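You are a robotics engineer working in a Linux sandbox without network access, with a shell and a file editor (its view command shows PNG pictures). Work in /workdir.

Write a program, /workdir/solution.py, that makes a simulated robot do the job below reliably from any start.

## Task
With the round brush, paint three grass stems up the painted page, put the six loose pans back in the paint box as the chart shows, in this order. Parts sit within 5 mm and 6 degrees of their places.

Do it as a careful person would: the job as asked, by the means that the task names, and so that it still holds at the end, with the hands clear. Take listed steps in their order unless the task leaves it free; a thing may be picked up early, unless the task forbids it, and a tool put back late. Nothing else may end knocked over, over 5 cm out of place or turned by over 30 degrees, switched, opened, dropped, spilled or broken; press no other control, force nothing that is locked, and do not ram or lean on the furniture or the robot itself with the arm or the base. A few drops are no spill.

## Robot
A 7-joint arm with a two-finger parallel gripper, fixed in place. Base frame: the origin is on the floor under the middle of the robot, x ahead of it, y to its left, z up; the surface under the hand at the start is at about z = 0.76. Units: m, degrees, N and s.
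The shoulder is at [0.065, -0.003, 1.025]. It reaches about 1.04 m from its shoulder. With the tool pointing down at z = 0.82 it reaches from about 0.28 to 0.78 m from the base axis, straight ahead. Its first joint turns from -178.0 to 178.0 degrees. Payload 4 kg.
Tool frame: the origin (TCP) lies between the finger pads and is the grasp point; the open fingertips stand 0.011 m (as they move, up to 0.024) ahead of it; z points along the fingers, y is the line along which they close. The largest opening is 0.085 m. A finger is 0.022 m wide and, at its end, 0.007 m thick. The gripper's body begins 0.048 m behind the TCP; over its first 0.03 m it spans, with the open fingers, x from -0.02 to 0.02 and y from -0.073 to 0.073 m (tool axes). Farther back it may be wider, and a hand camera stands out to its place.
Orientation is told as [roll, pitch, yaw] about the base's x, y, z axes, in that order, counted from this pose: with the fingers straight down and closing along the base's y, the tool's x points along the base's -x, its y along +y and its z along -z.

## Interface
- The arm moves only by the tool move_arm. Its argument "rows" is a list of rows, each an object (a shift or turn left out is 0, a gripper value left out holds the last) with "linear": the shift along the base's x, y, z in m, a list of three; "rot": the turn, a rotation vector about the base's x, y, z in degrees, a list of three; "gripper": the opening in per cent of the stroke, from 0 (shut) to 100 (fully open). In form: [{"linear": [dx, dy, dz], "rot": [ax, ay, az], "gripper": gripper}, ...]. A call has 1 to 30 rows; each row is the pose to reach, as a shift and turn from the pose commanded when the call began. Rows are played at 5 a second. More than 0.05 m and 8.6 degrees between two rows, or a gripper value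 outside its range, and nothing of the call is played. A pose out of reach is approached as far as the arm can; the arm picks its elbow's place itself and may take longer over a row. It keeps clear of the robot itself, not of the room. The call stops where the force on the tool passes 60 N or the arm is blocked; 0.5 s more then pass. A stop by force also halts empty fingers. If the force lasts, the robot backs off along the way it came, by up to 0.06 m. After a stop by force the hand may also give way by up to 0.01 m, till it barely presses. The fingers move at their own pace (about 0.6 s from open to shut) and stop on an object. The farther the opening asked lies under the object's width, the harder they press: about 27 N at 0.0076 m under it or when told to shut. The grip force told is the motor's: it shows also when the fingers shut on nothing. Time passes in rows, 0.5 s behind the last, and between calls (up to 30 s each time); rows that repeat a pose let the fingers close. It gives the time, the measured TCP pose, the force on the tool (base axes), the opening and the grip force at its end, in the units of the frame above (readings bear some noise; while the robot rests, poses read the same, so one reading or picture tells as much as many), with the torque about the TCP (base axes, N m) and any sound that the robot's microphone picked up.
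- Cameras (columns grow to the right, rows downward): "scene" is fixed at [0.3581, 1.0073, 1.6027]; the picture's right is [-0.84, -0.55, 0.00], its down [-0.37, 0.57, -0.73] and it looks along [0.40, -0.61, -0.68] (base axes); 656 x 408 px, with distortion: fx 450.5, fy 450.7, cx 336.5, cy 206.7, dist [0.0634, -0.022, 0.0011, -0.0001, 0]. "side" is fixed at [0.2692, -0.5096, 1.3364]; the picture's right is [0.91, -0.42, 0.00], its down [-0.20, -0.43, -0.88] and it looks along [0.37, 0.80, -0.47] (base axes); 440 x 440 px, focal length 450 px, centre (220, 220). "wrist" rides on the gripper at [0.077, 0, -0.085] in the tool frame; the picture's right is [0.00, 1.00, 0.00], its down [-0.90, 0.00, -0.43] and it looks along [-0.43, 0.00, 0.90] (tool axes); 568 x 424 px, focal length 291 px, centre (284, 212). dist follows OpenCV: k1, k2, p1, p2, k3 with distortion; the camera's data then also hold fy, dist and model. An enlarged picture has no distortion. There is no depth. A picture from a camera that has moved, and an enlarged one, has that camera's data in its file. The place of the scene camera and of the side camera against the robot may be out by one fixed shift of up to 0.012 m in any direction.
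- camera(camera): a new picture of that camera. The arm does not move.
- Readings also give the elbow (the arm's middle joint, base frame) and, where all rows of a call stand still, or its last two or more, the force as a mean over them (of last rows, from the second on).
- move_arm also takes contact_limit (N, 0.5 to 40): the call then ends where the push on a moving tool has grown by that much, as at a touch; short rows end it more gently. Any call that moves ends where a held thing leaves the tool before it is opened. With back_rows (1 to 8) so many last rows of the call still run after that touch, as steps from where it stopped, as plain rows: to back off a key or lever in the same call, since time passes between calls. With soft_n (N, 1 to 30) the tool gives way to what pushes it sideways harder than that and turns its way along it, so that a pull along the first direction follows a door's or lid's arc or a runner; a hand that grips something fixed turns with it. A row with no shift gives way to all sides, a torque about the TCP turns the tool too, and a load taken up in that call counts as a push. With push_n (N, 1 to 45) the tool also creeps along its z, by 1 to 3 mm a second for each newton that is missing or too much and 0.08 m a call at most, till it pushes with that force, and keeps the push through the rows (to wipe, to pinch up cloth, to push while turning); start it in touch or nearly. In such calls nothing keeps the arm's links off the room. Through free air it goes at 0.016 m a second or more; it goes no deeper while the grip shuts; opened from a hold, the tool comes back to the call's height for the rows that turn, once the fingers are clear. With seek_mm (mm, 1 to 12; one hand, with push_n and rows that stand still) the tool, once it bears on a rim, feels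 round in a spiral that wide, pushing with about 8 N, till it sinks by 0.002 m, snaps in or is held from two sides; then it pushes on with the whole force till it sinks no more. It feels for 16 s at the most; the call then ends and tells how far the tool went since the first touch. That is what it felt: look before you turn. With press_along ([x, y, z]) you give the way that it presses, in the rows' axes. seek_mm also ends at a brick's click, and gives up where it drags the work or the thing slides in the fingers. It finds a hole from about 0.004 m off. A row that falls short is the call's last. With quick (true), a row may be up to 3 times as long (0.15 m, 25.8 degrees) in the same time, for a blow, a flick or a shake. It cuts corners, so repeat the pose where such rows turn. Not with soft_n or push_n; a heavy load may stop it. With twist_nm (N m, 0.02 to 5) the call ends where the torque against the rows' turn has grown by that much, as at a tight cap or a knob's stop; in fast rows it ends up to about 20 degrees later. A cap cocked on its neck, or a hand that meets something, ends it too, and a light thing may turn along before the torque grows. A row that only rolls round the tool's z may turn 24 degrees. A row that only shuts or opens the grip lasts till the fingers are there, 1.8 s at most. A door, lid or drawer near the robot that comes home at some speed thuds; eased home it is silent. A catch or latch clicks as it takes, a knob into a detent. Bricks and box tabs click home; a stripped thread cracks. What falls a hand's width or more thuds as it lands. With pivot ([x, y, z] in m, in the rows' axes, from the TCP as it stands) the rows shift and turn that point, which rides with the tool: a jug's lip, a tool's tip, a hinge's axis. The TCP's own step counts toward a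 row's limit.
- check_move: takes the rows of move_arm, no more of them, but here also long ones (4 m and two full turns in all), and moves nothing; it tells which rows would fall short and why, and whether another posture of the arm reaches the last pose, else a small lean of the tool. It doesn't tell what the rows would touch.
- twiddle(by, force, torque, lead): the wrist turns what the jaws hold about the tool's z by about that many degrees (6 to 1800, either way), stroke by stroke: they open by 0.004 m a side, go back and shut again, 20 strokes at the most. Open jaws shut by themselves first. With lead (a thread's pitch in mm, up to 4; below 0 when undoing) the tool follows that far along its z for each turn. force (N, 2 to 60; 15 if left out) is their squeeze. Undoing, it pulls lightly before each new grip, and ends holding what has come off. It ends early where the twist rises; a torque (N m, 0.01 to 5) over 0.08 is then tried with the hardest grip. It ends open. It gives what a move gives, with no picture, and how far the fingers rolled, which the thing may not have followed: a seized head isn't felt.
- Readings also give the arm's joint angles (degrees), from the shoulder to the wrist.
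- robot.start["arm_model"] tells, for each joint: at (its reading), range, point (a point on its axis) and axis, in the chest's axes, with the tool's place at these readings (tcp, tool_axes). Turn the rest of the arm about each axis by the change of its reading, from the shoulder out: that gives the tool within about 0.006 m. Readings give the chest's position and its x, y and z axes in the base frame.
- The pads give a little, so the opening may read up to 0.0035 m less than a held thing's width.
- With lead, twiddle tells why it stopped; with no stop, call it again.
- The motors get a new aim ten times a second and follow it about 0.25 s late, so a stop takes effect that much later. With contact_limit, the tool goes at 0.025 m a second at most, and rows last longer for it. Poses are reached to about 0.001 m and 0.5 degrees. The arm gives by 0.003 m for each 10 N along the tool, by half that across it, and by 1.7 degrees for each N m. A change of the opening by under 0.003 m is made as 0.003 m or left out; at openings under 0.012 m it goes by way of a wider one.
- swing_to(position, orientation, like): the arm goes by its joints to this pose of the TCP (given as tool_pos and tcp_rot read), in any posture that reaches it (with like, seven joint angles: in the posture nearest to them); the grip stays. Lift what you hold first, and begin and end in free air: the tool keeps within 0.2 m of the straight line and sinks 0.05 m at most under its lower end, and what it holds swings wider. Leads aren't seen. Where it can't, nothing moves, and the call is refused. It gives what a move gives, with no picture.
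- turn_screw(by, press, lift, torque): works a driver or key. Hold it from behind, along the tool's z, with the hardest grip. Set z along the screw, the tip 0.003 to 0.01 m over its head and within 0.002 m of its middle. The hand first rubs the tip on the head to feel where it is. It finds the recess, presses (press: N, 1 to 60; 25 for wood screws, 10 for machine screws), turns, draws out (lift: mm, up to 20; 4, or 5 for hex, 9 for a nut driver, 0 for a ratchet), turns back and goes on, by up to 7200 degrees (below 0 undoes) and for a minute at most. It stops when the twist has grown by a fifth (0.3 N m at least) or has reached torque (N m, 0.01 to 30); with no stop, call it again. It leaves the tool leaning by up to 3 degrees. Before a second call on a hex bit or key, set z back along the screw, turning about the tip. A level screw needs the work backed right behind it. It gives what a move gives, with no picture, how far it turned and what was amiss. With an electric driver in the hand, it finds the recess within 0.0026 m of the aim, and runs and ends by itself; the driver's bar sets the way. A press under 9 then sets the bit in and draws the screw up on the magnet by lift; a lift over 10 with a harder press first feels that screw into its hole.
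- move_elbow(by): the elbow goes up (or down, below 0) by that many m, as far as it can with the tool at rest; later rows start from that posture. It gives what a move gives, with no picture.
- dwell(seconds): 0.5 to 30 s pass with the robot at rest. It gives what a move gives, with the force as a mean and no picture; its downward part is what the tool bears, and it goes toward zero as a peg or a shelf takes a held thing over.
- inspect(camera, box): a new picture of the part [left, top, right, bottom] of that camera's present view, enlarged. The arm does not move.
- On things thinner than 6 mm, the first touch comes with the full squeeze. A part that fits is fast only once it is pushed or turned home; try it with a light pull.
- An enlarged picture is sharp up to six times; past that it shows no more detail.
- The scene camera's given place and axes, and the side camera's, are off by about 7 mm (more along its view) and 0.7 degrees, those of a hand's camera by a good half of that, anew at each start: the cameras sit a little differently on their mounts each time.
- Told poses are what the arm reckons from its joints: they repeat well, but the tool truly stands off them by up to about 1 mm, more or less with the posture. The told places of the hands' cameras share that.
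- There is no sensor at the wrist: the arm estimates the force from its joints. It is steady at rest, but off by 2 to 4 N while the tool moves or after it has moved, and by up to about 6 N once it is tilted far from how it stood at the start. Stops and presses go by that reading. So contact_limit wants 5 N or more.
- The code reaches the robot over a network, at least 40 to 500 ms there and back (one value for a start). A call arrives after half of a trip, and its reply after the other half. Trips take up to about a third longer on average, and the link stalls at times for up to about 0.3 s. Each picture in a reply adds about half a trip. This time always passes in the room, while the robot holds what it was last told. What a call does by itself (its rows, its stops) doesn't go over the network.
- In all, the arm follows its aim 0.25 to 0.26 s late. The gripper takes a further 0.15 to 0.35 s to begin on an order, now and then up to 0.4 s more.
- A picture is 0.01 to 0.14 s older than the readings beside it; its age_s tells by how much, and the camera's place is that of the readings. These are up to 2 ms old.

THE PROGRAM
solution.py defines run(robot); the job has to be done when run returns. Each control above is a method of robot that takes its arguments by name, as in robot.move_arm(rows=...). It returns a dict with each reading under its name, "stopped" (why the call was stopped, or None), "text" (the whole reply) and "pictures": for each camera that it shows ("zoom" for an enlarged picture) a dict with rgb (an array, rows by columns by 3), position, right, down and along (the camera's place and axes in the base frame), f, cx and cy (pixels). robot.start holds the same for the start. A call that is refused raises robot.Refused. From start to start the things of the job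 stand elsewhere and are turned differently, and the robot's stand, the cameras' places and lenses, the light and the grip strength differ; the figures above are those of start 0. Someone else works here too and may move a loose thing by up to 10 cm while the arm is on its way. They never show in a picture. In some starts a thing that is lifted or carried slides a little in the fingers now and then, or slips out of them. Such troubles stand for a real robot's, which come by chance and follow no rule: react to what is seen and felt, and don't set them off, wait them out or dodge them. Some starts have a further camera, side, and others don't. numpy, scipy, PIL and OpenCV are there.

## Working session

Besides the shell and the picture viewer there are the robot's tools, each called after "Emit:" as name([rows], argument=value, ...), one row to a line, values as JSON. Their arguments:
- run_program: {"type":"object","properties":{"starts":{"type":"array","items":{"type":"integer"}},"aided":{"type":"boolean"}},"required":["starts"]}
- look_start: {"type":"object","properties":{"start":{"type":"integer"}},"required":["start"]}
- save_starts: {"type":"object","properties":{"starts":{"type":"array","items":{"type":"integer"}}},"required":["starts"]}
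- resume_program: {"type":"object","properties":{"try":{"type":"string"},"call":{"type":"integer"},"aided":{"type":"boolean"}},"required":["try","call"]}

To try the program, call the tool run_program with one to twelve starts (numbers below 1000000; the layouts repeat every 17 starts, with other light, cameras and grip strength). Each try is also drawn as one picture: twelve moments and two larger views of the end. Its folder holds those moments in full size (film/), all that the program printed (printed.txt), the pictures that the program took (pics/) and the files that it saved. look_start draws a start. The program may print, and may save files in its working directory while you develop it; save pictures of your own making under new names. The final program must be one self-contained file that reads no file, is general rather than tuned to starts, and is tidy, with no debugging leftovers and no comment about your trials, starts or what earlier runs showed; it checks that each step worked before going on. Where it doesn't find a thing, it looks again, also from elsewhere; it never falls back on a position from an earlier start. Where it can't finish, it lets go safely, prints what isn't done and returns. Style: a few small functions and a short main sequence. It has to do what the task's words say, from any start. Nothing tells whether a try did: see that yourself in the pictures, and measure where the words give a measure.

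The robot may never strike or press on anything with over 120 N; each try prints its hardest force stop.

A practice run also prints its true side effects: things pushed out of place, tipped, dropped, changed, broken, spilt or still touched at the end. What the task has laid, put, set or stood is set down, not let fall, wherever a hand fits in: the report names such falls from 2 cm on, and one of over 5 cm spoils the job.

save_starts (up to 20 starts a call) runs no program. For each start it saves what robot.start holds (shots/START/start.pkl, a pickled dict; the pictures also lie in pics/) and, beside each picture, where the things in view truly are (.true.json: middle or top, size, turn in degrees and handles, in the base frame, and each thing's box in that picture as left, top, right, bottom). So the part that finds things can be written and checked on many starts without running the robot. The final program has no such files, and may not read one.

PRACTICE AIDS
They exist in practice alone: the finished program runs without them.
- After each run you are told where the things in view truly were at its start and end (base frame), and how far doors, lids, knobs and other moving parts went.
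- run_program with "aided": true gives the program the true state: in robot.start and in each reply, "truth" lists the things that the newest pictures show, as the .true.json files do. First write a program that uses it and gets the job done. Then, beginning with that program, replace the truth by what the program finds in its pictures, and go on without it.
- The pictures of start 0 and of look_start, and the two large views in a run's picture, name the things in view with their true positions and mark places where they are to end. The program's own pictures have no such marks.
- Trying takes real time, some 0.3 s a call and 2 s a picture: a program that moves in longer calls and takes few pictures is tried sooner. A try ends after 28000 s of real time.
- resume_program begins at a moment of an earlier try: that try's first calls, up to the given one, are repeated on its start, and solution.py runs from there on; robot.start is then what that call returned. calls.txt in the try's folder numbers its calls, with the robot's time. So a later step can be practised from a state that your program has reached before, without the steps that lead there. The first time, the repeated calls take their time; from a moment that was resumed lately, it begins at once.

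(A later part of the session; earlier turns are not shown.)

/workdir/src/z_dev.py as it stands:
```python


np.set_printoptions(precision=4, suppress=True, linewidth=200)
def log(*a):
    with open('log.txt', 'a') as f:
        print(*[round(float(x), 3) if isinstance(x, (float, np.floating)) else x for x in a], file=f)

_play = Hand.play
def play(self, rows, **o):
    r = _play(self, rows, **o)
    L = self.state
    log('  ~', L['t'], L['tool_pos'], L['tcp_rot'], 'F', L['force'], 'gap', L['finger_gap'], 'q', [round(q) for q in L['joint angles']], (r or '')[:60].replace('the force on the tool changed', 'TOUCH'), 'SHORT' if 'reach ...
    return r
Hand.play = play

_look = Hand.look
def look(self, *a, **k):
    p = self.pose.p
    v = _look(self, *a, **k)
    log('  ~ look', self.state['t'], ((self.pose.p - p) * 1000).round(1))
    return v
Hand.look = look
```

```bash
cd /workdir && cat build.sh && wc -l src/*.py && cat src/a_head.py src/c_hand.py
```

```text
#!/bin/bash
cd /workdir
cat src/a_head.py src/b_see.py src/c_hand.py src/d_job.py src/z_dev.py "$@" > solution.py
python -c "import solution"
   87 src/a_head.py
  281 src/b_see.py
   84 src/c_hand.py
  459 src/d_job.py
   22 src/z_dev.py
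  933 total
"""Paint three grass stems up the painted page, then put the loose pans back as the chart shows."""
from contextlib import suppress

import cv2
import numpy as np
from scipy.ndimage import gaussian_filter1d
from scipy.optimize import least_squares, linear_sum_assignment
from scipy.spatial.transform import Rotation

# Heights and sizes of the things, in m.
TABLE, SHOULDER, REACH = 0.76, np.array([0.065, 0, 1.025]), 0.838
PAN = np.array([0.0266, 0.0439, 0.010])
HOLLOW = np.array([0.02442, 0.04105])
BOX = np.array([0.235, 0.197])
ROWS, COLUMNS, LOOSE, PITCH = 8, 4, 6, np.array([0.0272, 0.045])
PAN_TOPS, BOX_RIM, PAINT = TABLE + 0.013, TABLE + 0.019, TABLE + 0.009
PAGE, PAPER = np.array([0.29, 0.21]), TABLE + 0.009
SPIRAL, LOOP_PITCH = np.array([0.279, 0.02]), 0.0127
JAR_RADIUS, WATER, OVER_JARS = 0.039, TABLE + 0.046, TABLE + 0.135
BRUSH_LENGTH, BRUSH_RADIUS = 0.182, 0.006
BRUSH_SHAPE = ([0, 0.008, 0.015, 0.041, 0.055, 0.072, 0.090, 0.135, 0.182],  # way from the tip
               [0, 0.005, 0.0035, 0.005, 0.010, 0.012, 0.012, 0.010, 0.005])  # thickness there

SAME_COLOUR = 19

# The stems: how long, how far from the page's lower edge, and where across the page.
STEM, STEM_FOOT, LANES = 0.14, 0.028, (-0.06, -0.02, 0.02)

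# What a fit of a pan may change: 0-2 its place, 3-5 its turn, 6 the seeming width of its rim.
LEVEL, HELD, LYING = [0, 1, 5, 6], [0, 1, 2, 4, 5], [0, 1, 2, 3, 4, 5]


class Trouble(Exception):
    """A step did not work."""


class Pose:
    """A frame: calling it takes points from that frame to the outer one."""

    def __init__(self, p=(0, 0, 0), rpy=(0, 0, 0), R=None):
        self.p = np.array(p, float)
        self.R = Rotation.from_euler('xyz', rpy, degrees=True).as_matrix() if R is None else R

    def __call__(self, points):
        return np.asarray(points) @ self.R.T + self.p

    def __matmul__(self, other):
        return Pose(self(other.p), R=self.R @ other.R)

    def inv(self):
        return Pose(-self.p @ self.R, R=self.R.T)

    def up(self, dz):
        return Pose(self.p + [0, 0, dz], R=self.R)

    @property
    def yaw(self):
        return np.degrees(np.arctan2(self.R[1, 0], self.R[0, 0]))

    @property
    def tilt(self):
        return np.degrees(np.arccos(min(1, self.R[2, 2])))


def level(p, yaw=0, z=None):
    return Pose([p[0], p[1], p[2] if z is None else z], [0, 0, yaw])


def tool_pose(p, rpy):
    """A pose of the tool, with the angles counted as the robot tells them."""
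    return Pose(p, rpy) @ Pose(rpy=(0, 180, 0))


# Places on the hand, and how it holds things (the tool's pose in the thing's frame).
CAMERA = np.array([0.077, 0, -0.085])
FINGER_CORNER = np.array([-0.011, 0, 0.0218])
PAN_GRIP = tool_pose([-0.003, 0, -0.004], (0, 22, 180)) @ Pose(-FINGER_CORNER)
BRUSH_GRIP = tool_pose([0.0087, 0, 0.0208], (0, -20, 0))
BRUSH_PINCH = 0.016


def held_tip(swivel):
    """The held brush's tip in the tool's frame, x along the brush."""
    pinch = BRUSH_GRIP.inv() @ Pose([BRUSH_PINCH, 0, 0], (0, -swivel, 0))
    return pinch @ Pose([BRUSH_LENGTH / 2 - BRUSH_PINCH, 0, 0])


# ---------------------------------------------------------------- moving

class Hand:
    """The robot's tool, moved in straight lines from its measured pose."""

    def __init__(self, robot):
        self.robot, self.state, self.mount = robot, robot.start, Pose()

    @property
    def pose(self):
        return tool_pose(self.state['tool_pos'], self.state['tcp_rot'])

    @property
    def gap(self):
        return self.state['finger_gap']

    def play(self, rows, **options):
        self.state = self.robot.move_arm(rows=rows, **options)
        return self.state['stopped']

    def move(self, goal, step=0.04, **options):
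        """Go to the goal with `step` metres a row. Gives the reason if the move was stopped."""
        while True:
            shift = goal.p - self.pose.p
            turn = Rotation.from_matrix(goal.R @ self.pose.R.T).as_rotvec(degrees=True)
            count = int(max(np.linalg.norm(shift) / step, np.linalg.norm(turn) / 8)) + 1
            parts = np.arange(1, min(count, 30) + 1) / count
            stopped = self.play([{'linear': list(k * shift), 'rot': list(k * turn)} for k in parts], **options)
            if stopped or count <= 30 or np.linalg.norm(goal.p - self.pose.p) > np.linalg.norm(shift) * (1 - parts[-1] / 2) + 0.01:
                return stopped

    def go(self, goal, step=0.04, enough=0.005):
        stopped = self.move(goal, step)
        if stopped or np.linalg.norm(goal.p - self.pose.p) > enough:
            raise Trouble(stopped or 'a place is out of reach')

    def settle(self, goal):
        """Go to the goal and take out what is left of the error."""
        self.go(goal, 0.015)
        for _ in range(4):
            if np.linalg.norm((goal.p - self.pose.p)[:2]) > 0.0004:
                self.go(goal)

    def feel_down(self, z, step=0.0005):
        """Sink gently to the height z. Tells whether the tool touched something on the way."""
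        return bool(self.move(self.pose.up(z - self.pose.p[2]), step, contact_limit=5))

    def rise(self, z):
        if self.pose.p[2] < z - 0.002:
            self.move(self.pose.up(z - self.pose.p[2]), 0.02)

    def swing(self, goal, wrist):
        """Go by the joints, to the elbow-up posture whose last three joints are nearest to `wrist`."""
        rpy = Rotation.from_matrix((goal @ Pose(rpy=(0, 180, 0))).R).as_euler('xyz', degrees=True)
        bearing = np.degrees(np.arctan2(goal.p[1], goal.p[0]))
        with suppress(self.robot.Refused):
            self.state = self.robot.swing_to(position=list(goal.p), orientation=list(rpy),
                                             like=[bearing, 45, 0, 70, *wrist])
        self.go(goal, enough=0.05)

    def grip(self, gap):
        self.play([{'gripper': min(100, gap / 0.00085)}] * 3)

    def look(self, around=None, size=0):
        """A picture of the wrist camera; with a pose and a size, enlarged on that rectangle."""
        if around is None:
            self.state = {**self.state, **self.robot.camera(camera='wrist')}
            return View(self.state['pictures']['wrist'], self.mount, self.gap)
        whole = self.robot.start['pictures']['wrist']
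        camera = self.pose @ tool_pose(self.robot.start['tool_pos'], self.robot.start['tcp_rot']).inv() @ View(whole, self.mount, 0).camera
        corners = camera.inv()(around(lattice(size, np.asarray(size) / 2))).reshape(-1, 3)
        pixels = corners[:, :2] / corners[:, 2:] * whole['f'] + [whole['cx'], whole['cy']]
        frame = np.array(whole['rgb'].shape[1::-1])
        extent = frame * np.clip((np.ptp(pixels, axis=0) / frame).max(), 1 / 6, 1)
        corner = np.clip((pixels.min(0) + pixels.max(0) - extent) / 2, 0, frame - extent)
        self.state = {**self.state, **self.robot.inspect(camera='wrist', box=[int(x) for x in (*corner, *(corner + extent))])}
        return View(self.state['pictures']['zoom'], self.mount, self.gap)

    def view_from(self, target, distance, tilt=20, yaw=180):
        """Move so that the target lies in the middle of what the fingers leave free of the picture."""
        turned = tool_pose(target, (0, tilt, yaw))
        self.go(turned @ Pose(-CAMERA - distance * np.array([-0.2, 0, 0.98])), enough=np.inf)
```

```bash
cd /workdir && cat src/b_see.py
```

```text
# ---------------------------------------------------------------- seeing

class View:
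    """A white-balanced picture of the wrist camera, with the camera's pose."""

    def __init__(self, picture, mount, gap):
        axes = np.array([picture['right'], picture['down'], picture['along']])
        self.camera = Pose(picture['position'], R=axes.T) @ mount
        self.f, self.centre, self.gap = picture['f'], np.array([picture['cx'], picture['cy']]), gap
        rgb = picture['rgb'].astype(np.float32)
        pale = rgb.min(2)
        self.rgb = rgb / np.maximum(rgb[pale >= np.percentile(pale, 92)].mean(0), 1)

    def rays(self, points):
        q = self.camera.inv()(points)
        return q[..., :2] / np.maximum(q[..., 2:], 1e-3)

    def sees(self, points):
        """Which points are in the picture and not behind the fingers."""
        ray = self.rays(points)
        pixel = self.centre + self.f * ray
        inside = ((pixel > 1) & (pixel < np.array(self.rgb.shape[1::-1]) - 1)).all(-1)
        between = (abs(ray[..., 0]) < 3.7 * self.gap - 0.04) & (ray[..., 1] < 0.6)
        return inside & ((ray[..., 1] < 0.12) | between)

    def colours(self, points, grain=0):
        """The colours at a two-dimensional array of points, evened out over `grain` metres."""
        pixel = (self.centre + self.f * self.rays(points) - 0.5).astype(np.float32)
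        sigma = 0.4 * grain * self.f / np.linalg.norm(points.mean((0, 1)) - self.camera.p)
        rgb = cv2.GaussianBlur(self.rgb, (0, 0), sigma) if sigma > 0.4 else self.rgb
        return cv2.remap(rgb, pixel, None, cv2.INTER_LINEAR, borderMode=cv2.BORDER_REPLICATE)


def lattice(size, step):
    """Points that cover a rectangle round the origin."""
    counts = np.round(np.broadcast_to(size, 2) / step / 2).astype(int)
    x, y = np.meshgrid(*[np.arange(-n, n + 1) for n in counts], indexing='ij')
    return np.dstack([x, y, 0 * x]) * np.append(np.broadcast_to(step, 2), 0)


def within(points, size):
    return (abs(points[..., :2]) < np.asarray(size) / 2).all(-1)


def ramp(values, low, high):
    return np.clip((values - low) / (high - low), 0, 1)


def paleness(rgb):
    return rgb.min(-1)


def ink(rgb):
    return ramp(rgb.min(-1), 0.7, 0.4)


def darkness(rgb):
    return ramp(rgb.max(-1), 0.65, 0.35)


def colourfulness(rgb):
    return ramp(np.ptp(rgb, axis=-1), 0.08, 0.25)


def match(view, feature, template, step, around, span, yaws):
    """Slide and turn a template over the plane of `around`; gives its best pose and score."""
    template = template.astype(np.float32)
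    grid = lattice((np.array(template.shape) - 1) * step + 2 * np.asarray(span), step)
    best = (around, 0)
    for yaw in yaws:
        frame = around @ level((0, 0, 0), yaw)
        points = frame(grid)
        seen = np.where(view.sees(points), feature(view.colours(points, step)), template.mean() / 2).astype(np.float32)
        contrast = cv2.matchTemplate(seen, template, cv2.TM_CCOEFF) / (template.var() * template.size)
        score = np.minimum(cv2.matchTemplate(seen, template, cv2.TM_CCOEFF_NORMED), 4 * contrast)
        i, j = np.unravel_index(score.argmax(), score.shape)
        if score[i, j] > best[1]:
            best = frame @ Pose(grid[i + len(template) // 2, j + template.shape[1] // 2]), score[i, j]
    return best


def footprint(pose, size):
    return lambda points: within(pose.inv()(points), size)


def spot_box(view, around):
    grid = lattice(BOX + 0.04, 0.004)
    return match(view, ink, within(grid, BOX), 0.004, level(around, z=PAN_TOPS), 0.4, range(-30, 31, 3))


def spot_rims(view, box, heights=(0,)):
    """The lattice of the pans' white rims, tried at several heights."""
    grid = lattice(PITCH * [ROWS, COLUMNS] + 0.008, 0.001)
    off = abs((grid[..., :2] / PITCH + 0.5) % 1 - 0.5) * PITCH
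    rims = np.exp(-(off.min(-1) / 0.0014) ** 2) * within(grid, PITCH * [ROWS, COLUMNS] + 0.001)
    return max((match(view, paleness, rims, 0.001, box.up(dz), 0.02, np.arange(-4, 4.1, 1)) for dz in heights),
               key=lambda found: found[1])


def spot_page(view, around, span, yaws, step):
    """The page to the right of a spiral binding, found by the spiral's even row of loops."""
    def loops(rgb):
        return ramp(cv2.morphologyEx(rgb.max(-1), cv2.MORPH_BLACKHAT, np.ones((int(LOOP_PITCH / step) + 1, 1))), 0.02, 0.2)
    grid = lattice([PAGE[0] + 0.03, 0.04], step)
    spiral = within(grid, SPIRAL) * (1 - np.cos(2 * np.pi * grid[..., 0] / LOOP_PITCH)) / 2
    beside = Pose([0, (PAGE[1] + SPIRAL[1]) / 2 - 0.003, 0])
    pose, score = match(view, loops, spiral, step, around @ beside, span, yaws)
    return pose @ beside.inv(), score


def spot_jar(view, around, span):
    """The murky, brownish disc of the water."""
    def murk(rgb):
        return darkness(rgb) * ramp(np.ptp(rgb, axis=-1), 0.14, 0.09) * ramp(rgb[..., 1] - rgb[..., 2], -0.02, 0.01)
    disc = np.linalg.norm(lattice(3 * JAR_RADIUS, 0.003), axis=-1) < JAR_RADIUS
    return match(view, murk, disc, 0.003, level(around, z=WATER), span, [0])


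def spot_brush(view, around, span, yaws, step):
    """The brush's middle, with x towards its tip."""
    grid = lattice([BRUSH_LENGTH + 0.02, 0.026], step)
    thickness = np.interp(BRUSH_LENGTH / 2 - grid[..., 0], *BRUSH_SHAPE, left=-1, right=-1)
    template = ramp(thickness / 2 - abs(grid[..., 1]), -step / 2, step / 2)
    return match(view, darkness, template, step, around, span, yaws)


def fit_pan(view, pose, free=LEVEL):
    """Fit the inner edge of a pan's white rim. Gives the pose of its top and the share of edge that fits."""
    normals = np.repeat([[1, 0, 0], [-1, 0, 0], [0, 1, 0], [0, -1, 0]], 14, axis=0)
    along = np.tile(np.linspace(-0.8, 0.8, 14), 4)[:, None] * abs(normals[:, [1, 0, 2]])
    outline = (normals + along) * np.append(HOLLOW / 2, 0)
    free = np.eye(7)[free]

    def misses(x):
        """How far the edge points lie off the outline, in mm, with x = shift, turn and the rim's blur."""
        inward = (pose @ Pose(x[:3] / 1000, x[3:6])).inv()
        eye, hits = inward(view.camera.p), inward(edge)
        hits = eye + (hits - eye) * (eye[2] / (eye[2] - hits[:, 2:]))
        return 1000 * ((hits - outline) * normals).sum(1) + x[6]

    for width in 0.004, 0.002, 0.001:
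        scans = pose(outline[:, None] + normals[:, None] * np.arange(-width, width, 0.00005)[:, None])
        palest = np.maximum.accumulate(paleness(view.colours(scans)), axis=1)
        slope = gaussian_filter1d(palest, 4, axis=1, order=1, mode='nearest')
        edge = scans[np.arange(len(scans)), slope.argmax(1)]
        weight = ramp(slope.max(1), 0.001, 0.005)
        x = least_squares(lambda x: np.append(weight * misses(x @ free), 0.02 * x), np.zeros(len(free)),
                          loss='cauchy', f_scale=width * 150).x @ free
        fits = weight * (abs(misses(x)) < 0.2 + 400 * np.linalg.norm(pose.p - view.camera.p) / view.f)
        pose = pose @ Pose(x[:3] / 1000, x[3:6])
    return pose, np.sort(fits.reshape(4, -1).mean(1))[:2].mean()


def paint_colour(view, pose):
    """The colour in a pan's hollow, leaving out what glares."""
    rgb = view.colours(pose(lattice(HOLLOW - 0.003, 0.001))).reshape(-1, 3)
    return np.median(rgb[paleness(rgb) <= np.percentile(paleness(rgb), 40)], axis=0)


def cell_pose(box, cell):
    return box @ Pose([((ROWS - 1) / 2 - cell[0]) * PITCH[0], ((COLUMNS - 1) / 2 - cell[1]) * PITCH[1], 0])


def pans_in(view, box):
    """The fitted poses of the pans that stand in the box's cells and show clearly."""
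    pans = {}
    for cell in np.ndindex(ROWS, COLUMNS):
        place = cell_pose(box, cell)
        if view.sees(place(lattice(PAN[:2], PAN[:2] / 2))).all():
            pan, share = fit_pan(view, place)
            if share > 0.6:
                pans[cell] = pan
    return pans


def calibrate(views, box):
    """The camera's offset from its told place and the box's pose, such that every view shows the pans on their grid."""
    sights = []
    for view in views:
        rims = spot_rims(view, box, np.arange(-0.015, 0.016, 0.003))[0]
        sights += [(view.camera, view.camera.inv()(pan.p), cell) for cell, pan in pans_in(view, rims).items()]
    if len(sights) < 20:
        raise Trouble('the pans in the box do not show clearly')

    def poses(x):
        return Pose(x[:3] / 1000, x[3:6]), box @ level([x[6] / 1000, x[7] / 1000, 0], x[8])

    def errors(x):
        mount, grid = poses(x)
        off = [cell_pose(grid, cell).inv()(cast(camera @ mount, ray, PAN_TOPS)) for camera, ray, cell in sights]
        return np.append(np.array(off) * [2000, 1000, 0], 2 * x[3:6])

    r = least_squares(errors, np.zeros(9), loss='soft_l1')
    log('mount', r.x.round(2), len(sights), r.fun[:-3].reshape(-1, 3).std(0) / [2, 1, 1])
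    return poses(r.x)


def cast(camera, ray, z):
    """Where a ray of the camera meets the level plane at z."""
    way = camera.R @ ray
    return camera.p + way * (z - camera.p[2]) / way[2]


def loose_pans(view, plane, span, region, free=LEVEL):
    """The pans whose tops lie in a region of a plane, as (pose, colour)."""
    points = plane(lattice(2 * np.asarray(span), 0.001))
    blobs = (colourfulness(view.colours(points)) > 0.35) & view.sees(points) & region(points)
    blobs = cv2.morphologyEx(blobs.astype(np.uint8), cv2.MORPH_OPEN, np.ones((3, 3)))
    pans = []
    for contour in cv2.findContours(blobs, cv2.RETR_EXTERNAL, cv2.CHAIN_APPROX_NONE)[0]:
        (j, i), size, angle = cv2.minAreaRect(contour)
        if np.allclose(sorted(size), HOLLOW * 1000, atol=7):
            yaw = (-angle if size[0] > size[1] else 90 - angle)
            pan, share = fit_pan(view, level(points[round(i), round(j)], (plane.yaw + yaw + 40) % 180 - 40), free)
            if share > 0.5:
                pans.append((pan, paint_colour(view, pan)))
    return pans


def read_chart(view, colours, filled):
    """Find the grid on the wall that repeats the colours of the filled cells; gives all its colours and a score."""
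    wall = Pose([1.15, view.camera.p[1] + 0.2, 0.95], [0, -90, 0])
    known = colours[filled] - colours[filled].mean(0)
    best = (None, 0)
    for width in np.geomspace(0.055, 0.115, 25):
        for height in width / np.geomspace(2.2, 2.9, 10):
            points = wall(lattice([0.7, 1.4], np.array([height, width]) / 6))[::-1, ::-1]
            rgb = view.colours(points, height / 4)
            grids = np.lib.stride_tricks.sliding_window_view(rgb, (6 * ROWS - 5, 6 * COLUMNS - 5), (0, 1))
            grids = np.moveaxis(grids[..., ::6, ::6], 2, -1)
            seen = grids[:, :, filled] - grids[:, :, filled].mean(2, keepdims=True)
            score = np.einsum('ijkl,kl->ij', seen, known) / np.sqrt(((seen ** 2).sum((2, 3)) + 0.01) * (known ** 2).sum())
            at = np.unravel_index(score.argmax(), score.shape)
            if score[at] > best[1]:
                best = grids[at] * colours[filled].mean(0) / grids[at][filled].mean(0), score[at]
    return best


def colour_gap(a, b):
    """How unlike two colours are, mostly by hue."""
    a, b = [cv2.cvtColor(np.clip(np.float32([[c]]), 0, 1), cv2.COLOR_RGB2Lab)[0, 0] for c in (a, b)]
    hue = np.angle(complex(*a[1:]) / complex(*b[1:]), deg=True) if b[1:].any() else 180
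    return np.linalg.norm([hue, 0.5 * (a[0] - b[0]), 0.3 * (np.hypot(*a[1:]) - np.hypot(*b[1:]))])


def read_cells(views, box):
    """The colour in each cell of the box, and which cells are filled: the others show the plain grey floor."""
    colours, unlike_floor = np.zeros((ROWS, COLUMNS, 3)), np.zeros((ROWS, COLUMNS))
    for cell in np.ndindex(ROWS, COLUMNS):
        place = cell_pose(box, cell)
        clear = [view for view in views if view.sees(place(lattice(HOLLOW, HOLLOW / 2))).all()]
        if not clear:
            raise Trouble('a part of the box is out of sight')
        colours[cell] = min((paint_colour(view, place) for view in clear), key=min)
        middle = min(np.median(view.colours(place(lattice(HOLLOW / 2, 0.001)))) for view in clear)
        unlike_floor[cell] = np.ptp(colours[cell]) + abs(middle - 0.57) + max(0, 0.3 - colours[cell].mean())
    log('floor', np.sort(unlike_floor, axis=None)[:9].round(2), [divmod(int(k), 4) for k in np.argsort(unlike_floor, axis=None)[:9]])
    return colours, unlike_floor > np.sort(unlike_floor, axis=None)[LOOSE - 1]


def brush_swivel(view, tool):
    """How far the held brush has turned between the fingers, from where its tip shows against a blank ground."""
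    angles = np.arange(-25, 25.1, 0.25)
    tips = np.array([(tool @ held_tip(angle)).p for angle in angles])
    across = np.arange(-0.002, 0.0021, 0.0005)[:, None] * tool.R[:, 1]
    blank = ramp(paleness(view.colours(tips[:, None] + across)).min(1), 0.45, 0.65)
    end = np.cumsum(blank - 0.5).argmin()
    log('swivel', angles[end], blank[max(0, end - 24):end].mean(), blank[end:end + 24].mean())
    if not 24 < end < len(angles) - 24 or blank[end:end + 24].mean() - blank[end - 24:end].mean() < 0.6:
        raise Trouble('the tip of the brush is not where it should be')
    return angles[end]


def painted_share(before, after, line):
    """The share of a stem's length along which the page has changed."""
    points = line(lattice([STEM - 0.01, 0.03], 0.001))
    old, new = (view.colours(points, 0.002)[..., 0] for view in (before, after))
    change = abs(new / np.median(new / old) - old)
    return (cv2.dilate(change, np.ones((3, 7))) > 0.06).mean(0).max()
```

```bash
cd /workdir && cat src/d_job.py src/z_dev.py
```

```text
# ---------------------------------------------------------------- finding the things

class Desk:
    """Where the things stand, and which colour belongs in which empty cell."""

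    def __init__(self, hand):
        hand.rise(1.0)
        hand.grip(0.085)
        hand.swing(tool_pose([0.66, 0.22, 1.14], (0, 25, 180)), (0, 70, -20))
        self.survey = [hand.look()]
        self.box = self.search(hand, 'paint box', 0.6, lambda view: spot_box(view, (0.7, 0.2)))
        self.study_box(hand)
        self.page = self.search(hand, 'painted page', 0.5, lambda view: spot_page(
            view, level((0.7, 0.3, PAPER)), 0.35, range(-24, 25, 2), 0.002))
        self.jar = self.search(hand, 'water jar', 0.6, lambda view: spot_jar(view, (0.75, 0.2), 0.45))
        self.study_jar(hand)
        self.study_chart(hand)
        self.study_page(hand)

    def search(self, hand, name, enough, spot):
        """Spot a thing in the pictures from high up, taking more from other places where needed."""
        places = [(0.72, 0.2), (0.6, 0.4), (0.6, 0.0), (0.78, 0.0), (0.72, 0.42)]
        for k, place in enumerate(places):
            if k == len(self.survey):
                hand.view_from([*place, TABLE], 0.48)
                self.survey.append(hand.look())
            pose, score = spot(self.survey[k])
            log(name, k, pose.p, pose.yaw, score)
            if score > enough:
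                return pose
        raise Trouble(f'the {name} was not found')

    def study_box(self, hand):
        views = []
        for tilt, yaw in (5, 180), (30, 180), (22, 240):
            hand.view_from(self.box.p, 0.29, tilt, self.box.yaw + yaw)
            views.append(hand.look(self.box, BOX))
        hand.mount, self.box = calibrate(views, self.box)
        for view in views + self.survey:
            view.camera = view.camera @ hand.mount
        self.colours, self.filled = read_cells(views + self.survey, self.box)
        greenness = np.where(self.filled, self.colours @ [-2, 1, -1], -1)
        self.green = cell_pose(self.box, np.unravel_index(greenness.argmax(), greenness.shape))
        log('box', self.box.p, self.box.yaw, 'green', self.green.p)

    def study_jar(self, hand):
        hand.view_from(self.jar.p, 0.40, 35)
        jar, score = spot_jar(hand.look(), self.jar.p, 0.05)
        log('jar', jar.p, score)
        if score > 0.6:
            self.jar = jar

    def study_chart(self, hand):
        for bearing in 20, 35, 5, -15:
            hand.move(Pose(rpy=(0, 0, bearing)) @ tool_pose([0.83, 0, 1.26], (0, 60, 180)))
            self.chart, score = read_chart(hand.look(), self.colours, self.filled)
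            log('chart', score)
            if score > 0.85:
                return
        raise Trouble('the chart was not found')

    def study_page(self, hand):
        for tilt in 30, 35, 20:
            hand.view_from(self.page([0, PAGE[1] / 2, 0]), 0.33, tilt, self.page.yaw + 265)
            page, score = spot_page(hand.look(), self.page, 0.08, np.arange(-3, 3.1, 0.5), 0.001)
            log('page', page.p, page.yaw, score)
            shift, self.page = np.linalg.norm(page.p - self.page.p), page
            if score > 0.5 and shift < 0.03:
                return
        raise Trouble('the painted page does not show clearly')

    def ground(self, point):
        """The height of what lies under a point."""
        if footprint(self.box, BOX)(point):
            return PAN_TOPS
        return PAPER if footprint(self.page, PAGE + 0.03)(point) else TABLE


# ---------------------------------------------------------------- painting

def facing_out(towards, reach, z, tilt):
    """A pose of the tool that lies in the arm's own plane."""
    bearing = np.degrees(np.arctan2(towards[1], towards[0] - SHOULDER[0]))
    return level(SHOULDER, bearing, 0) @ tool_pose([reach, 0, z], (0, tilt, 180))


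def bend_wrist(hand, desk, *tilts):
    """Over the box, go through poses from which the wrist can bend either way."""
    hand.rise(0.92)
    for tilt in tilts:
        hand.go(facing_out(desk.box.p, 0.58 + 0.002 * tilt, 0.975, tilt), enough=0.05)


def find_brush(hand, desk, places):
    """Look for the brush round the given places, and then further off."""
    for shift, distance in ((0, 0, 0), 0.33), ((-0.06, -0.06, 0), 0.45), ((0.06, 0, 0), 0.45):
        for near in places:
            hand.view_from(near + shift, distance, 15, 195)
            view = hand.look()
            brush, score = spot_brush(view, level(near, z=PAPER + BRUSH_RADIUS), 0.18, range(0, 180, 4), 0.002)
            log('brush', brush.p, brush.yaw, score)
            if score > 0.7:
                ground = max(desk.ground(point) for point in brush([[-0.03, 0, 0], [0, 0, 0], [0.03, 0, 0]]))
                brush.p = cast(view.camera, view.camera.inv()(brush.p), ground + BRUSH_RADIUS)
                view = hand.look(brush, [0.24, 0.08])
                found = [spot_brush(view, brush, 0.03, np.arange(-3, 3.1, 0.5) + way, 0.0007) for way in (0, 180)]
                log('  ', [(b.p, b.yaw, s) for b, s in found])
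                return max(found, key=lambda pair: pair[1])[0]
    raise Trouble('the round brush was not found')


def holds_brush(hand):
    return 0.006 < hand.gap < 0.015


class Brush:
    """The round brush: taken by its belly, held upright and moved by its tip."""

    def __init__(self, hand, desk):
        self.hand, self.desk, self.swivel = hand, desk, 0
        self.places, self.rest, self.blank = [desk.page([-PAGE[0] / 2, 0, 0])], None, {}

    def take(self):
        hand = self.hand
        brush = find_brush(hand, self.desk, self.places)
        self.places.insert(0, brush.p)
        hand.swing(brush @ Pose([-0.09, 0, 0.14]) @ BRUSH_GRIP, (-20, 65, (brush.yaw - 20) % 360 - 180))
        hand.go(brush @ Pose([-0.01, 0, 0.06]) @ BRUSH_GRIP, enough=0.03)
        brush, score = spot_brush(hand.look(), brush, 0.02, np.arange(-4, 4.1, 0.5), 0.0007)
        log('brush again', brush.p, brush.yaw, score)
        if score < 0.7:
            raise Trouble('the brush is no longer where it was')
        self.rest, self.swivel = self.rest or brush, 0
        hand.grip(0.03)
        hand.go((brush @ BRUSH_GRIP).up(0.015))
        hand.feel_down((brush @ BRUSH_GRIP).p[2], 0.002)
        hand.grip(0)
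        hand.rise(0.92)
        if not holds_brush(hand):
            raise Trouble('the brush could not be picked up')
        bend_wrist(hand, self.desk, 20, 73)

    def go(self, tip, facing=15, step=0.04):
        self.hand.go(Pose(tip, (0, 93, facing + 180)) @ held_tip(self.swivel).inv(), step)

    def check(self):
        """See how the brush sits in the fingers, over the bare table between the box and the jar."""
        hand = self.hand
        self.go([*(self.desk.jar.p + self.desk.green.p)[:2] / 2, OVER_JARS])
        self.swivel = brush_swivel(hand.look(hand.pose @ held_tip(0) @ Pose(rpy=(0, 90, 0)), [0.08, 0.02]), hand.pose)
        if abs(self.swivel) > 15:
            raise Trouble('the brush has turned in the fingers')

    def touch(self, point, facing=15):
        """Set the tip down on a point; gives the height at which it met something."""
        self.go(point + [0, 0, 0.045], facing)
        self.go(point + [0, 0, 0.016], facing, 0.01)
        if not self.hand.feel_down(self.hand.pose.p[2] - 0.03):
            raise Trouble('the brush met nothing')
        z = (self.hand.pose @ held_tip(self.swivel)).p[2]
        log('touch', z - point[2])
        return z

    def rinse(self):
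        """Swish the brush in the jar."""
        x, y, _ = self.desk.jar.p
        self.go([*self.desk.green.p[:2], OVER_JARS])
        self.check()
        self.go([x, y, OVER_JARS])
        self.go([x, y, WATER - 0.014], step=0.015)
        self.hand.play([{'linear': [0, 0.008 * np.sin(k * np.pi / 4), 0]} for k in range(1, 17)])
        self.go([x, y, OVER_JARS], step=0.02)
        self.check()

    def load(self):
        """Let the wet brush soak up green. It stands still there, so that the pans stay in place."""
        x, y, _ = self.desk.green.p
        self.rinse()
        self.go([x, y, OVER_JARS])
        self.touch(np.array([x, y, PAINT]))
        self.hand.robot.dwell(seconds=12)
        self.hand.rise(self.hand.pose.p[2] + 0.05)

    def stroke(self, lane):
        """Draw a stem up the page; gives the share of it that shows afterwards."""
        line = self.desk.page @ Pose([STEM_FOOT + (STEM - PAGE[0]) / 2, lane, 0])
        foot, head, watch = line([[-STEM / 2, 0, 0], [STEM / 2, 0, 0], [-0.08 - STEM / 2, -0.13, 0.05]])
        self.go(watch, 70)
        blank = self.blank.setdefault(lane, self.hand.look(line, [STEM + 0.02, 0.04]))
        press = [0, 0, self.touch(foot, 75) - PAPER - 0.0014]
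        self.go(foot + press, 75)
        self.go(head + press, 75, 0.006)
        self.hand.rise(self.hand.pose.p[2] + 0.04)
        self.go(watch, 70)
        share = painted_share(blank, self.hand.look(line, [STEM + 0.02, 0.04]), line)
        log('stem', share)
        return share

    def put_back(self):
        """Lay the brush where it lay at first; if it has left the fingers, note where."""
        hand = self.hand
        held, here = holds_brush(hand), hand.pose
        bend_wrist(hand, self.desk, *([73, 20] if here.R[2, 2] > -0.7 else [20]))
        if held:
            lying = self.rest @ Pose([BRUSH_LENGTH / 2, 0, 0]) @ held_tip(self.swivel).inv()
            hand.go(lying @ Pose([0.07, 0, -0.12]), enough=0.05)
            hand.go(lying.up(0.03))
            hand.feel_down(lying.p[2], 0.001)
            hand.grip(0.03)
            hand.rise(0.92)
        else:
            self.places.insert(0, level(here.p, z=PAPER).p)
        hand.grip(0.085)


def paint_stems(hand, desk):
    """Paint a stem in each lane, going over faint ones again. Gives what is left undone."""
    brush, lanes, last = Brush(hand, desk), list(LANES), ''
    for _ in range(9):
        try:
            if not holds_brush(hand):
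                brush.take()
            if not lanes:
                brush.rinse()
                brush.put_back()
                return []
            brush.load()
            if brush.stroke(lanes[0]) > 0.8:
                lanes.pop(0)
        except Trouble as trouble:
            log('TROUBLE', trouble)
            last = f' ({trouble})'
            with suppress(Trouble):
                brush.put_back()
    if holds_brush(hand):
        brush.put_back()
    return [f'{len(lanes)} stems are not painted{last}' if lanes else f'the brush may not be back{last}']


# ---------------------------------------------------------------- putting the pans back

def pans_on_table(hand, desk, near, distance):
    hand.view_from(near, distance, 0)
    in_box = footprint(desk.box, BOX + 0.01)
    return loose_pans(hand.look(), level(near, z=TABLE + PAN[2]), [0.2, 0.4], lambda points: ~in_box(points))


def pans_on_box(hand, desk):
    """The pans in or on the box that are not those known to stand there."""
    hand.view_from(desk.box.p, 0.26, 10, desk.box.yaw + 180)
    view = hand.look(desk.box, BOX)
    pans = loose_pans(view, desk.box.up(0.004), BOX / 2 + 0.05, footprint(desk.box, BOX + 0.03), LYING)
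    known = [cell_pose(desk.box, cell) for cell in np.argwhere(desk.filled)]
    return [(pan, colour) for pan, colour in pans if not any(sits_at(pan, place, 0.005, 6) for place in known)]


def sort_pans(hand, desk):
    """Which loose pan belongs in which empty cell, as {cell: (pose, colour)}."""
    cells, pans = [tuple(cell) for cell in np.argwhere(~desk.filled)], []
    for offset in (-0.21, 0), (-0.26, 0.18), (-0.26, -0.18), (-0.12, -0.2), (-0.12, 0.2):
        pans += [new for new in pans_on_table(hand, desk, desk.box([*offset, 0]), 0.38)
                 if all(np.linalg.norm(new[0].p - pan.p) > 0.02 for pan, _ in pans)]
        if len(pans) >= len(cells):
            break
    gaps = np.array([[colour_gap(desk.chart[cell], colour) for _, colour in pans] for cell in cells])
    log(gaps.round())
    return {cells[i]: pans[j] for i, j in zip(*linear_sum_assignment(gaps))}


def find_pan(hand, desk, near, colour):
    """Look for the pan of a colour: round a place first, then further off."""
    looks = [lambda: pans_on_table(hand, desk, near, 0.30), lambda: pans_on_box(hand, desk),
             lambda: pans_on_table(hand, desk, desk.box([-0.25, 0.12, 0]), 0.38),
             lambda: pans_on_table(hand, desk, desk.box([-0.25, -0.12, 0]), 0.38)]
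    if footprint(desk.box, BOX)(near):
        looks[:2] = looks[1::-1]
    for look in looks:
        pans = sorted((colour_gap(colour, seen), k, pan) for k, (pan, seen) in enumerate(look()))
        log('find', [(round(float(g), 1), p.p, round(p.yaw), round(p.tilt)) for g, _, p in pans])
        if pans and pans[0][0] < SAME_COLOUR:
            return pans[0][2]
    raise Trouble('a loose pan was not found')


def sits_at(pan, place, shift, turn):
    off = place.inv() @ pan
    return np.linalg.norm(off.p[:2]) < shift and abs((off.yaw + 90) % 180 - 90) < turn and on_floor(pan)


def on_floor(pan):
    """Whether a pan stands on the floor of the box."""
    return abs(pan.p[2] - PAN_TOPS) < 0.003 and pan.tilt < 7


def holds_pan(hand):
    return abs(hand.gap - PAN[1]) < 0.003


def clear_of(tool, floors):
    """The tool's pose, moved up or down till its two fingertips just clear their floors."""
    tips = tool([FINGER_CORNER + [0, side * PAN[1] / 2, 0] for side in (1, -1)])
    return tool.up((np.asarray(floors) + 0.0007 - tips[:, 2]).max())


def study_pan(hand, desk, pan, colour):
    """Hover over a pan and measure how it lies."""
    hand.go((level(pan.p, pan.yaw) @ PAN_GRIP).up(0.04))
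    hand.grip(0.056)
    view = hand.look(pan, [0.05, 0.07])
    pan, share = fit_pan(view, pan, LYING if footprint(desk.box, BOX + 0.03)(pan.p) else LEVEL)
    log('pan', pan.p, pan.yaw, pan.tilt, share, colour_gap(colour, paint_colour(view, pan)))
    if share < 0.6 or colour_gap(colour, paint_colour(view, pan)) > SAME_COLOUR:
        raise Trouble('a pan is no longer where it was')
    return pan


def take_pan(hand, pan):
    """Grip a pan by the top of its ends and lift it. Gives the tool's pose in the pan's frame."""
    hand.go((pan @ PAN_GRIP).up(0.008), 0.02)
    hand.feel_down((pan @ PAN_GRIP).p[2], 0.002)
    log('take', ((pan @ PAN_GRIP).inv() @ hand.pose).p * 1000)
    hand.grip(PAN[1] - 0.008)
    grip = pan.inv() @ hand.pose
    hand.rise(hand.pose.p[2] + max(0.012, BOX_RIM + 0.017 - pan.p[2]))
    if not holds_pan(hand):
        raise Trouble('a pan could not be picked up')
    return grip


def see_grip(hand, grip):
    """How the held pan sits in the fingers now."""
    guess = hand.pose @ grip.inv()
    pan, share = fit_pan(hand.look(guess, [0.045, 0.06]), guess, HELD)
    off = PAN_GRIP @ hand.pose.inv() @ pan
    log('held', (off.p * 1000).round(2), Rotation.from_matrix(off.R).as_euler('xyz', degrees=True).round(1), share)
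    if share < 0.5 or not holds_pan(hand):
        raise Trouble('a pan slipped in the fingers')
    return pan.inv() @ hand.pose


def free_place(view, desk, cell):
    """The middle of the room that the pans round a cell leave."""
    place, offset = cell_pose(desk.box, cell), np.zeros(3)
    for axis in 0, 1:
        sides = []
        for way in 1, -1:
            other = np.array(cell) - way * np.eye(2, dtype=int)[axis]
            if 0 <= other[axis] < desk.filled.shape[axis] and desk.filled[tuple(other)]:
                pan, share = fit_pan(view, cell_pose(desk.box, other))
                log('    ', axis, way, (place.inv()(pan.p)[:2] * 1000).round(1), round(pan.yaw, 1), round(share, 2))
                sides.append(place.inv()(pan.p)[axis] - way * PITCH[axis] if share > 0.5 else 0)
        offset[axis] = np.mean(sides or 0) if axis else (sides or [0])[-1]
    return place @ Pose(offset)


def seat_pan(hand, desk, cell, grip):
    """Dip the held pan's far edge into its cell, push the column together with it, then lower it."""
    place = cell_pose(desk.box, cell)
    hand.go(place @ Pose([-0.065, 0, 0.023]) @ grip, 0.03)
    place = free_place(hand.look(place, [0.085, 0.145]), desk, cell)
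    wall = {0: 1, COLUMNS - 1: -1}.get(cell[1], 0)
    floors = [BOX_RIM if wall == side else PAN_TOPS for side in (-1, 1)]
    dip = np.clip(190 * (REACH - np.linalg.norm((place.p - SHOULDER)[:2])), 0, 12)
    turn = Pose(rpy=(7 * wall, dip, 0))
    near_edge = turn([-PAN[0] / 2, -wall * PAN[1] / 2, 0])[2]

    def tool(x, y, height):
        """The tool's pose that holds the pan's near bottom edge that high over the tops of the others."""
        return place @ Pose([x, y, height - near_edge]) @ turn @ Pose([0, 0, PAN[2]]) @ grip

    for x, y in np.array([(1, 0), (1.8, 0), (1.8, -0.9), (1.8, 0.9), (2.5, -1.6), (2.5, 1.6)]) / 1000:
        hand.go(tool(-0.0025, y, 0.012))
        grip = see_grip(hand, grip)
        hand.settle(tool(-0.0025, y, 0.0075))
        t1 = hand.feel_down(tool(-0.0025, y, 0.0012).p[2])
        log('dip', t1, (hand.pose.p - tool(-0.0025, y, 0.0012).p) * 1000)
        if hand.pose.p[2] < tool(0, y, 0.0035).p[2]:
            hand.move(tool(x, y, 0.0012), 0.001)
            low = clear_of(tool(x, y, 0), floors)
            touched = hand.move(low, 0.0005, contact_limit=6)
            before, grip = grip, see_grip(hand, grip)
            miss = (low @ before.inv()).inv() @ hand.pose @ grip.inv()
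            log('in', bool(touched), (hand.pose.p - low.p) * 1000, miss.p * 1000, miss.tilt)
            if miss.p[2] < 0.0022 and miss.tilt < 4:
                hand.grip(PAN[1] + 0.005)
                hand.rise(hand.pose.p[2] + 0.022)
                return
        hand.rise(hand.pose.p[2] + 0.01)
    raise Trouble('a pan does not go into its cell')


def slide_pan(hand, pan, place):
    """Push a pan up its column along the floor of the box, with the fingertips in its hollow."""
    fingers = Pose([0.003, 0, 0.0033]) @ PAN_GRIP
    start = level(pan.p, place.yaw, PAN_TOPS) @ fingers
    hand.grip(0.02)
    hand.go(start.up(0.007), 0.01)
    hand.feel_down(start.p[2])
    hand.move(place @ Pose([0.0065, 0, 0]) @ fingers, 0.002, contact_limit=5)
    hand.rise(0.83)


def lay_down(hand, spot):
    """Set a pan that is still held on a free spot of the table, and open the hand."""
    hand.rise(BOX_RIM + 0.04)
    if holds_pan(hand):
        hand.go((spot @ PAN_GRIP).up(0.035))
        hand.feel_down((spot @ PAN_GRIP).p[2], 0.001)
        hand.grip(0.056)
    hand.rise(0.86)
    hand.grip(0.085)


def return_pan(hand, desk, cell, pan, colour):
    """Bring a pan into its cell from wherever it lies, until it is seen to sit there."""
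    place, spot, lost = cell_pose(desk.box, cell), pan, False
    for _ in range(10):
        try:
            if lost:
                pan = find_pan(hand, desk, level(hand.pose.p, z=TABLE).p, colour)
            pan = study_pan(hand, desk, pan, colour)
            if sits_at(pan, place @ Pose([0.001, 0, 0]), 0.0035, 4.5):
                return True
            if footprint(desk.box, BOX)(pan.p) and on_floor(pan):
                slide_pan(hand, pan, place @ Pose([0.001, 0, 0]))
            else:
                spot = spot if footprint(desk.box, BOX + 0.08)(pan.p) else pan
                seat_pan(hand, desk, cell, take_pan(hand, pan))
            pan, lost = place, False
        except Trouble as trouble:
            log('TROUBLE', trouble)
            with suppress(Trouble):
                lay_down(hand, spot)
            lost = True
    return False


def put_pans_back(hand, desk):
    """Fill the near gaps first, each from its far end. Gives what is left undone."""
    bend_wrist(hand, desk, 20)
    pans = sort_pans(hand, desk)
    for cell in sorted(pans, key=lambda cell: (-desk.filled[:cell[0], cell[1]].sum(), cell[1], cell[0])):
        log('cell', *cell)
        desk.filled[cell] = return_pan(hand, desk, cell, *pans[cell])
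        desk.colours[cell] = pans[cell][1]
    return [f'the pan of row {row + 1}, column {column + 1} is not in' for row, column in np.argwhere(~desk.filled)]


def run(robot):
    hand = Hand(robot)
    try:
        desk = Desk(hand)
        undone = paint_stems(hand, desk) + put_pans_back(hand, desk)
    except Trouble as trouble:
        undone = [str(trouble)]
        hand.look()
        robot.camera(camera='scene')
    hand.rise(0.95)
    print('Not done: ' + '; '.join(undone) if undone else 'Done.')


np.set_printoptions(precision=4, suppress=True, linewidth=200)
def log(*a):
    with open('log.txt', 'a') as f:
        print(*[round(float(x), 3) if isinstance(x, (float, np.floating)) else x for x in a], file=f)

_play = Hand.play
def play(self, rows, **o):
    r = _play(self, rows, **o)
    L = self.state
    log('  ~', L['t'], L['tool_pos'], L['tcp_rot'], 'F', L['force'], 'gap', L['finger_gap'], 'q', [round(q) for q in L['joint angles']], (r or '')[:60].replace('the force on the tool changed', 'TOUCH'), 'SHORT' if 'reach' in L['text'] else '', L.get('sound') or '')
    return r
Hand.play = play

_look = Hand.look
def look(self, *a, **k):
    p = self.pose.p
    v = _look(self, *a, **k)
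    log('  ~ look', self.state['t'], ((self.pose.p - p) * 1000).round(1))
    return v
Hand.look = look
```

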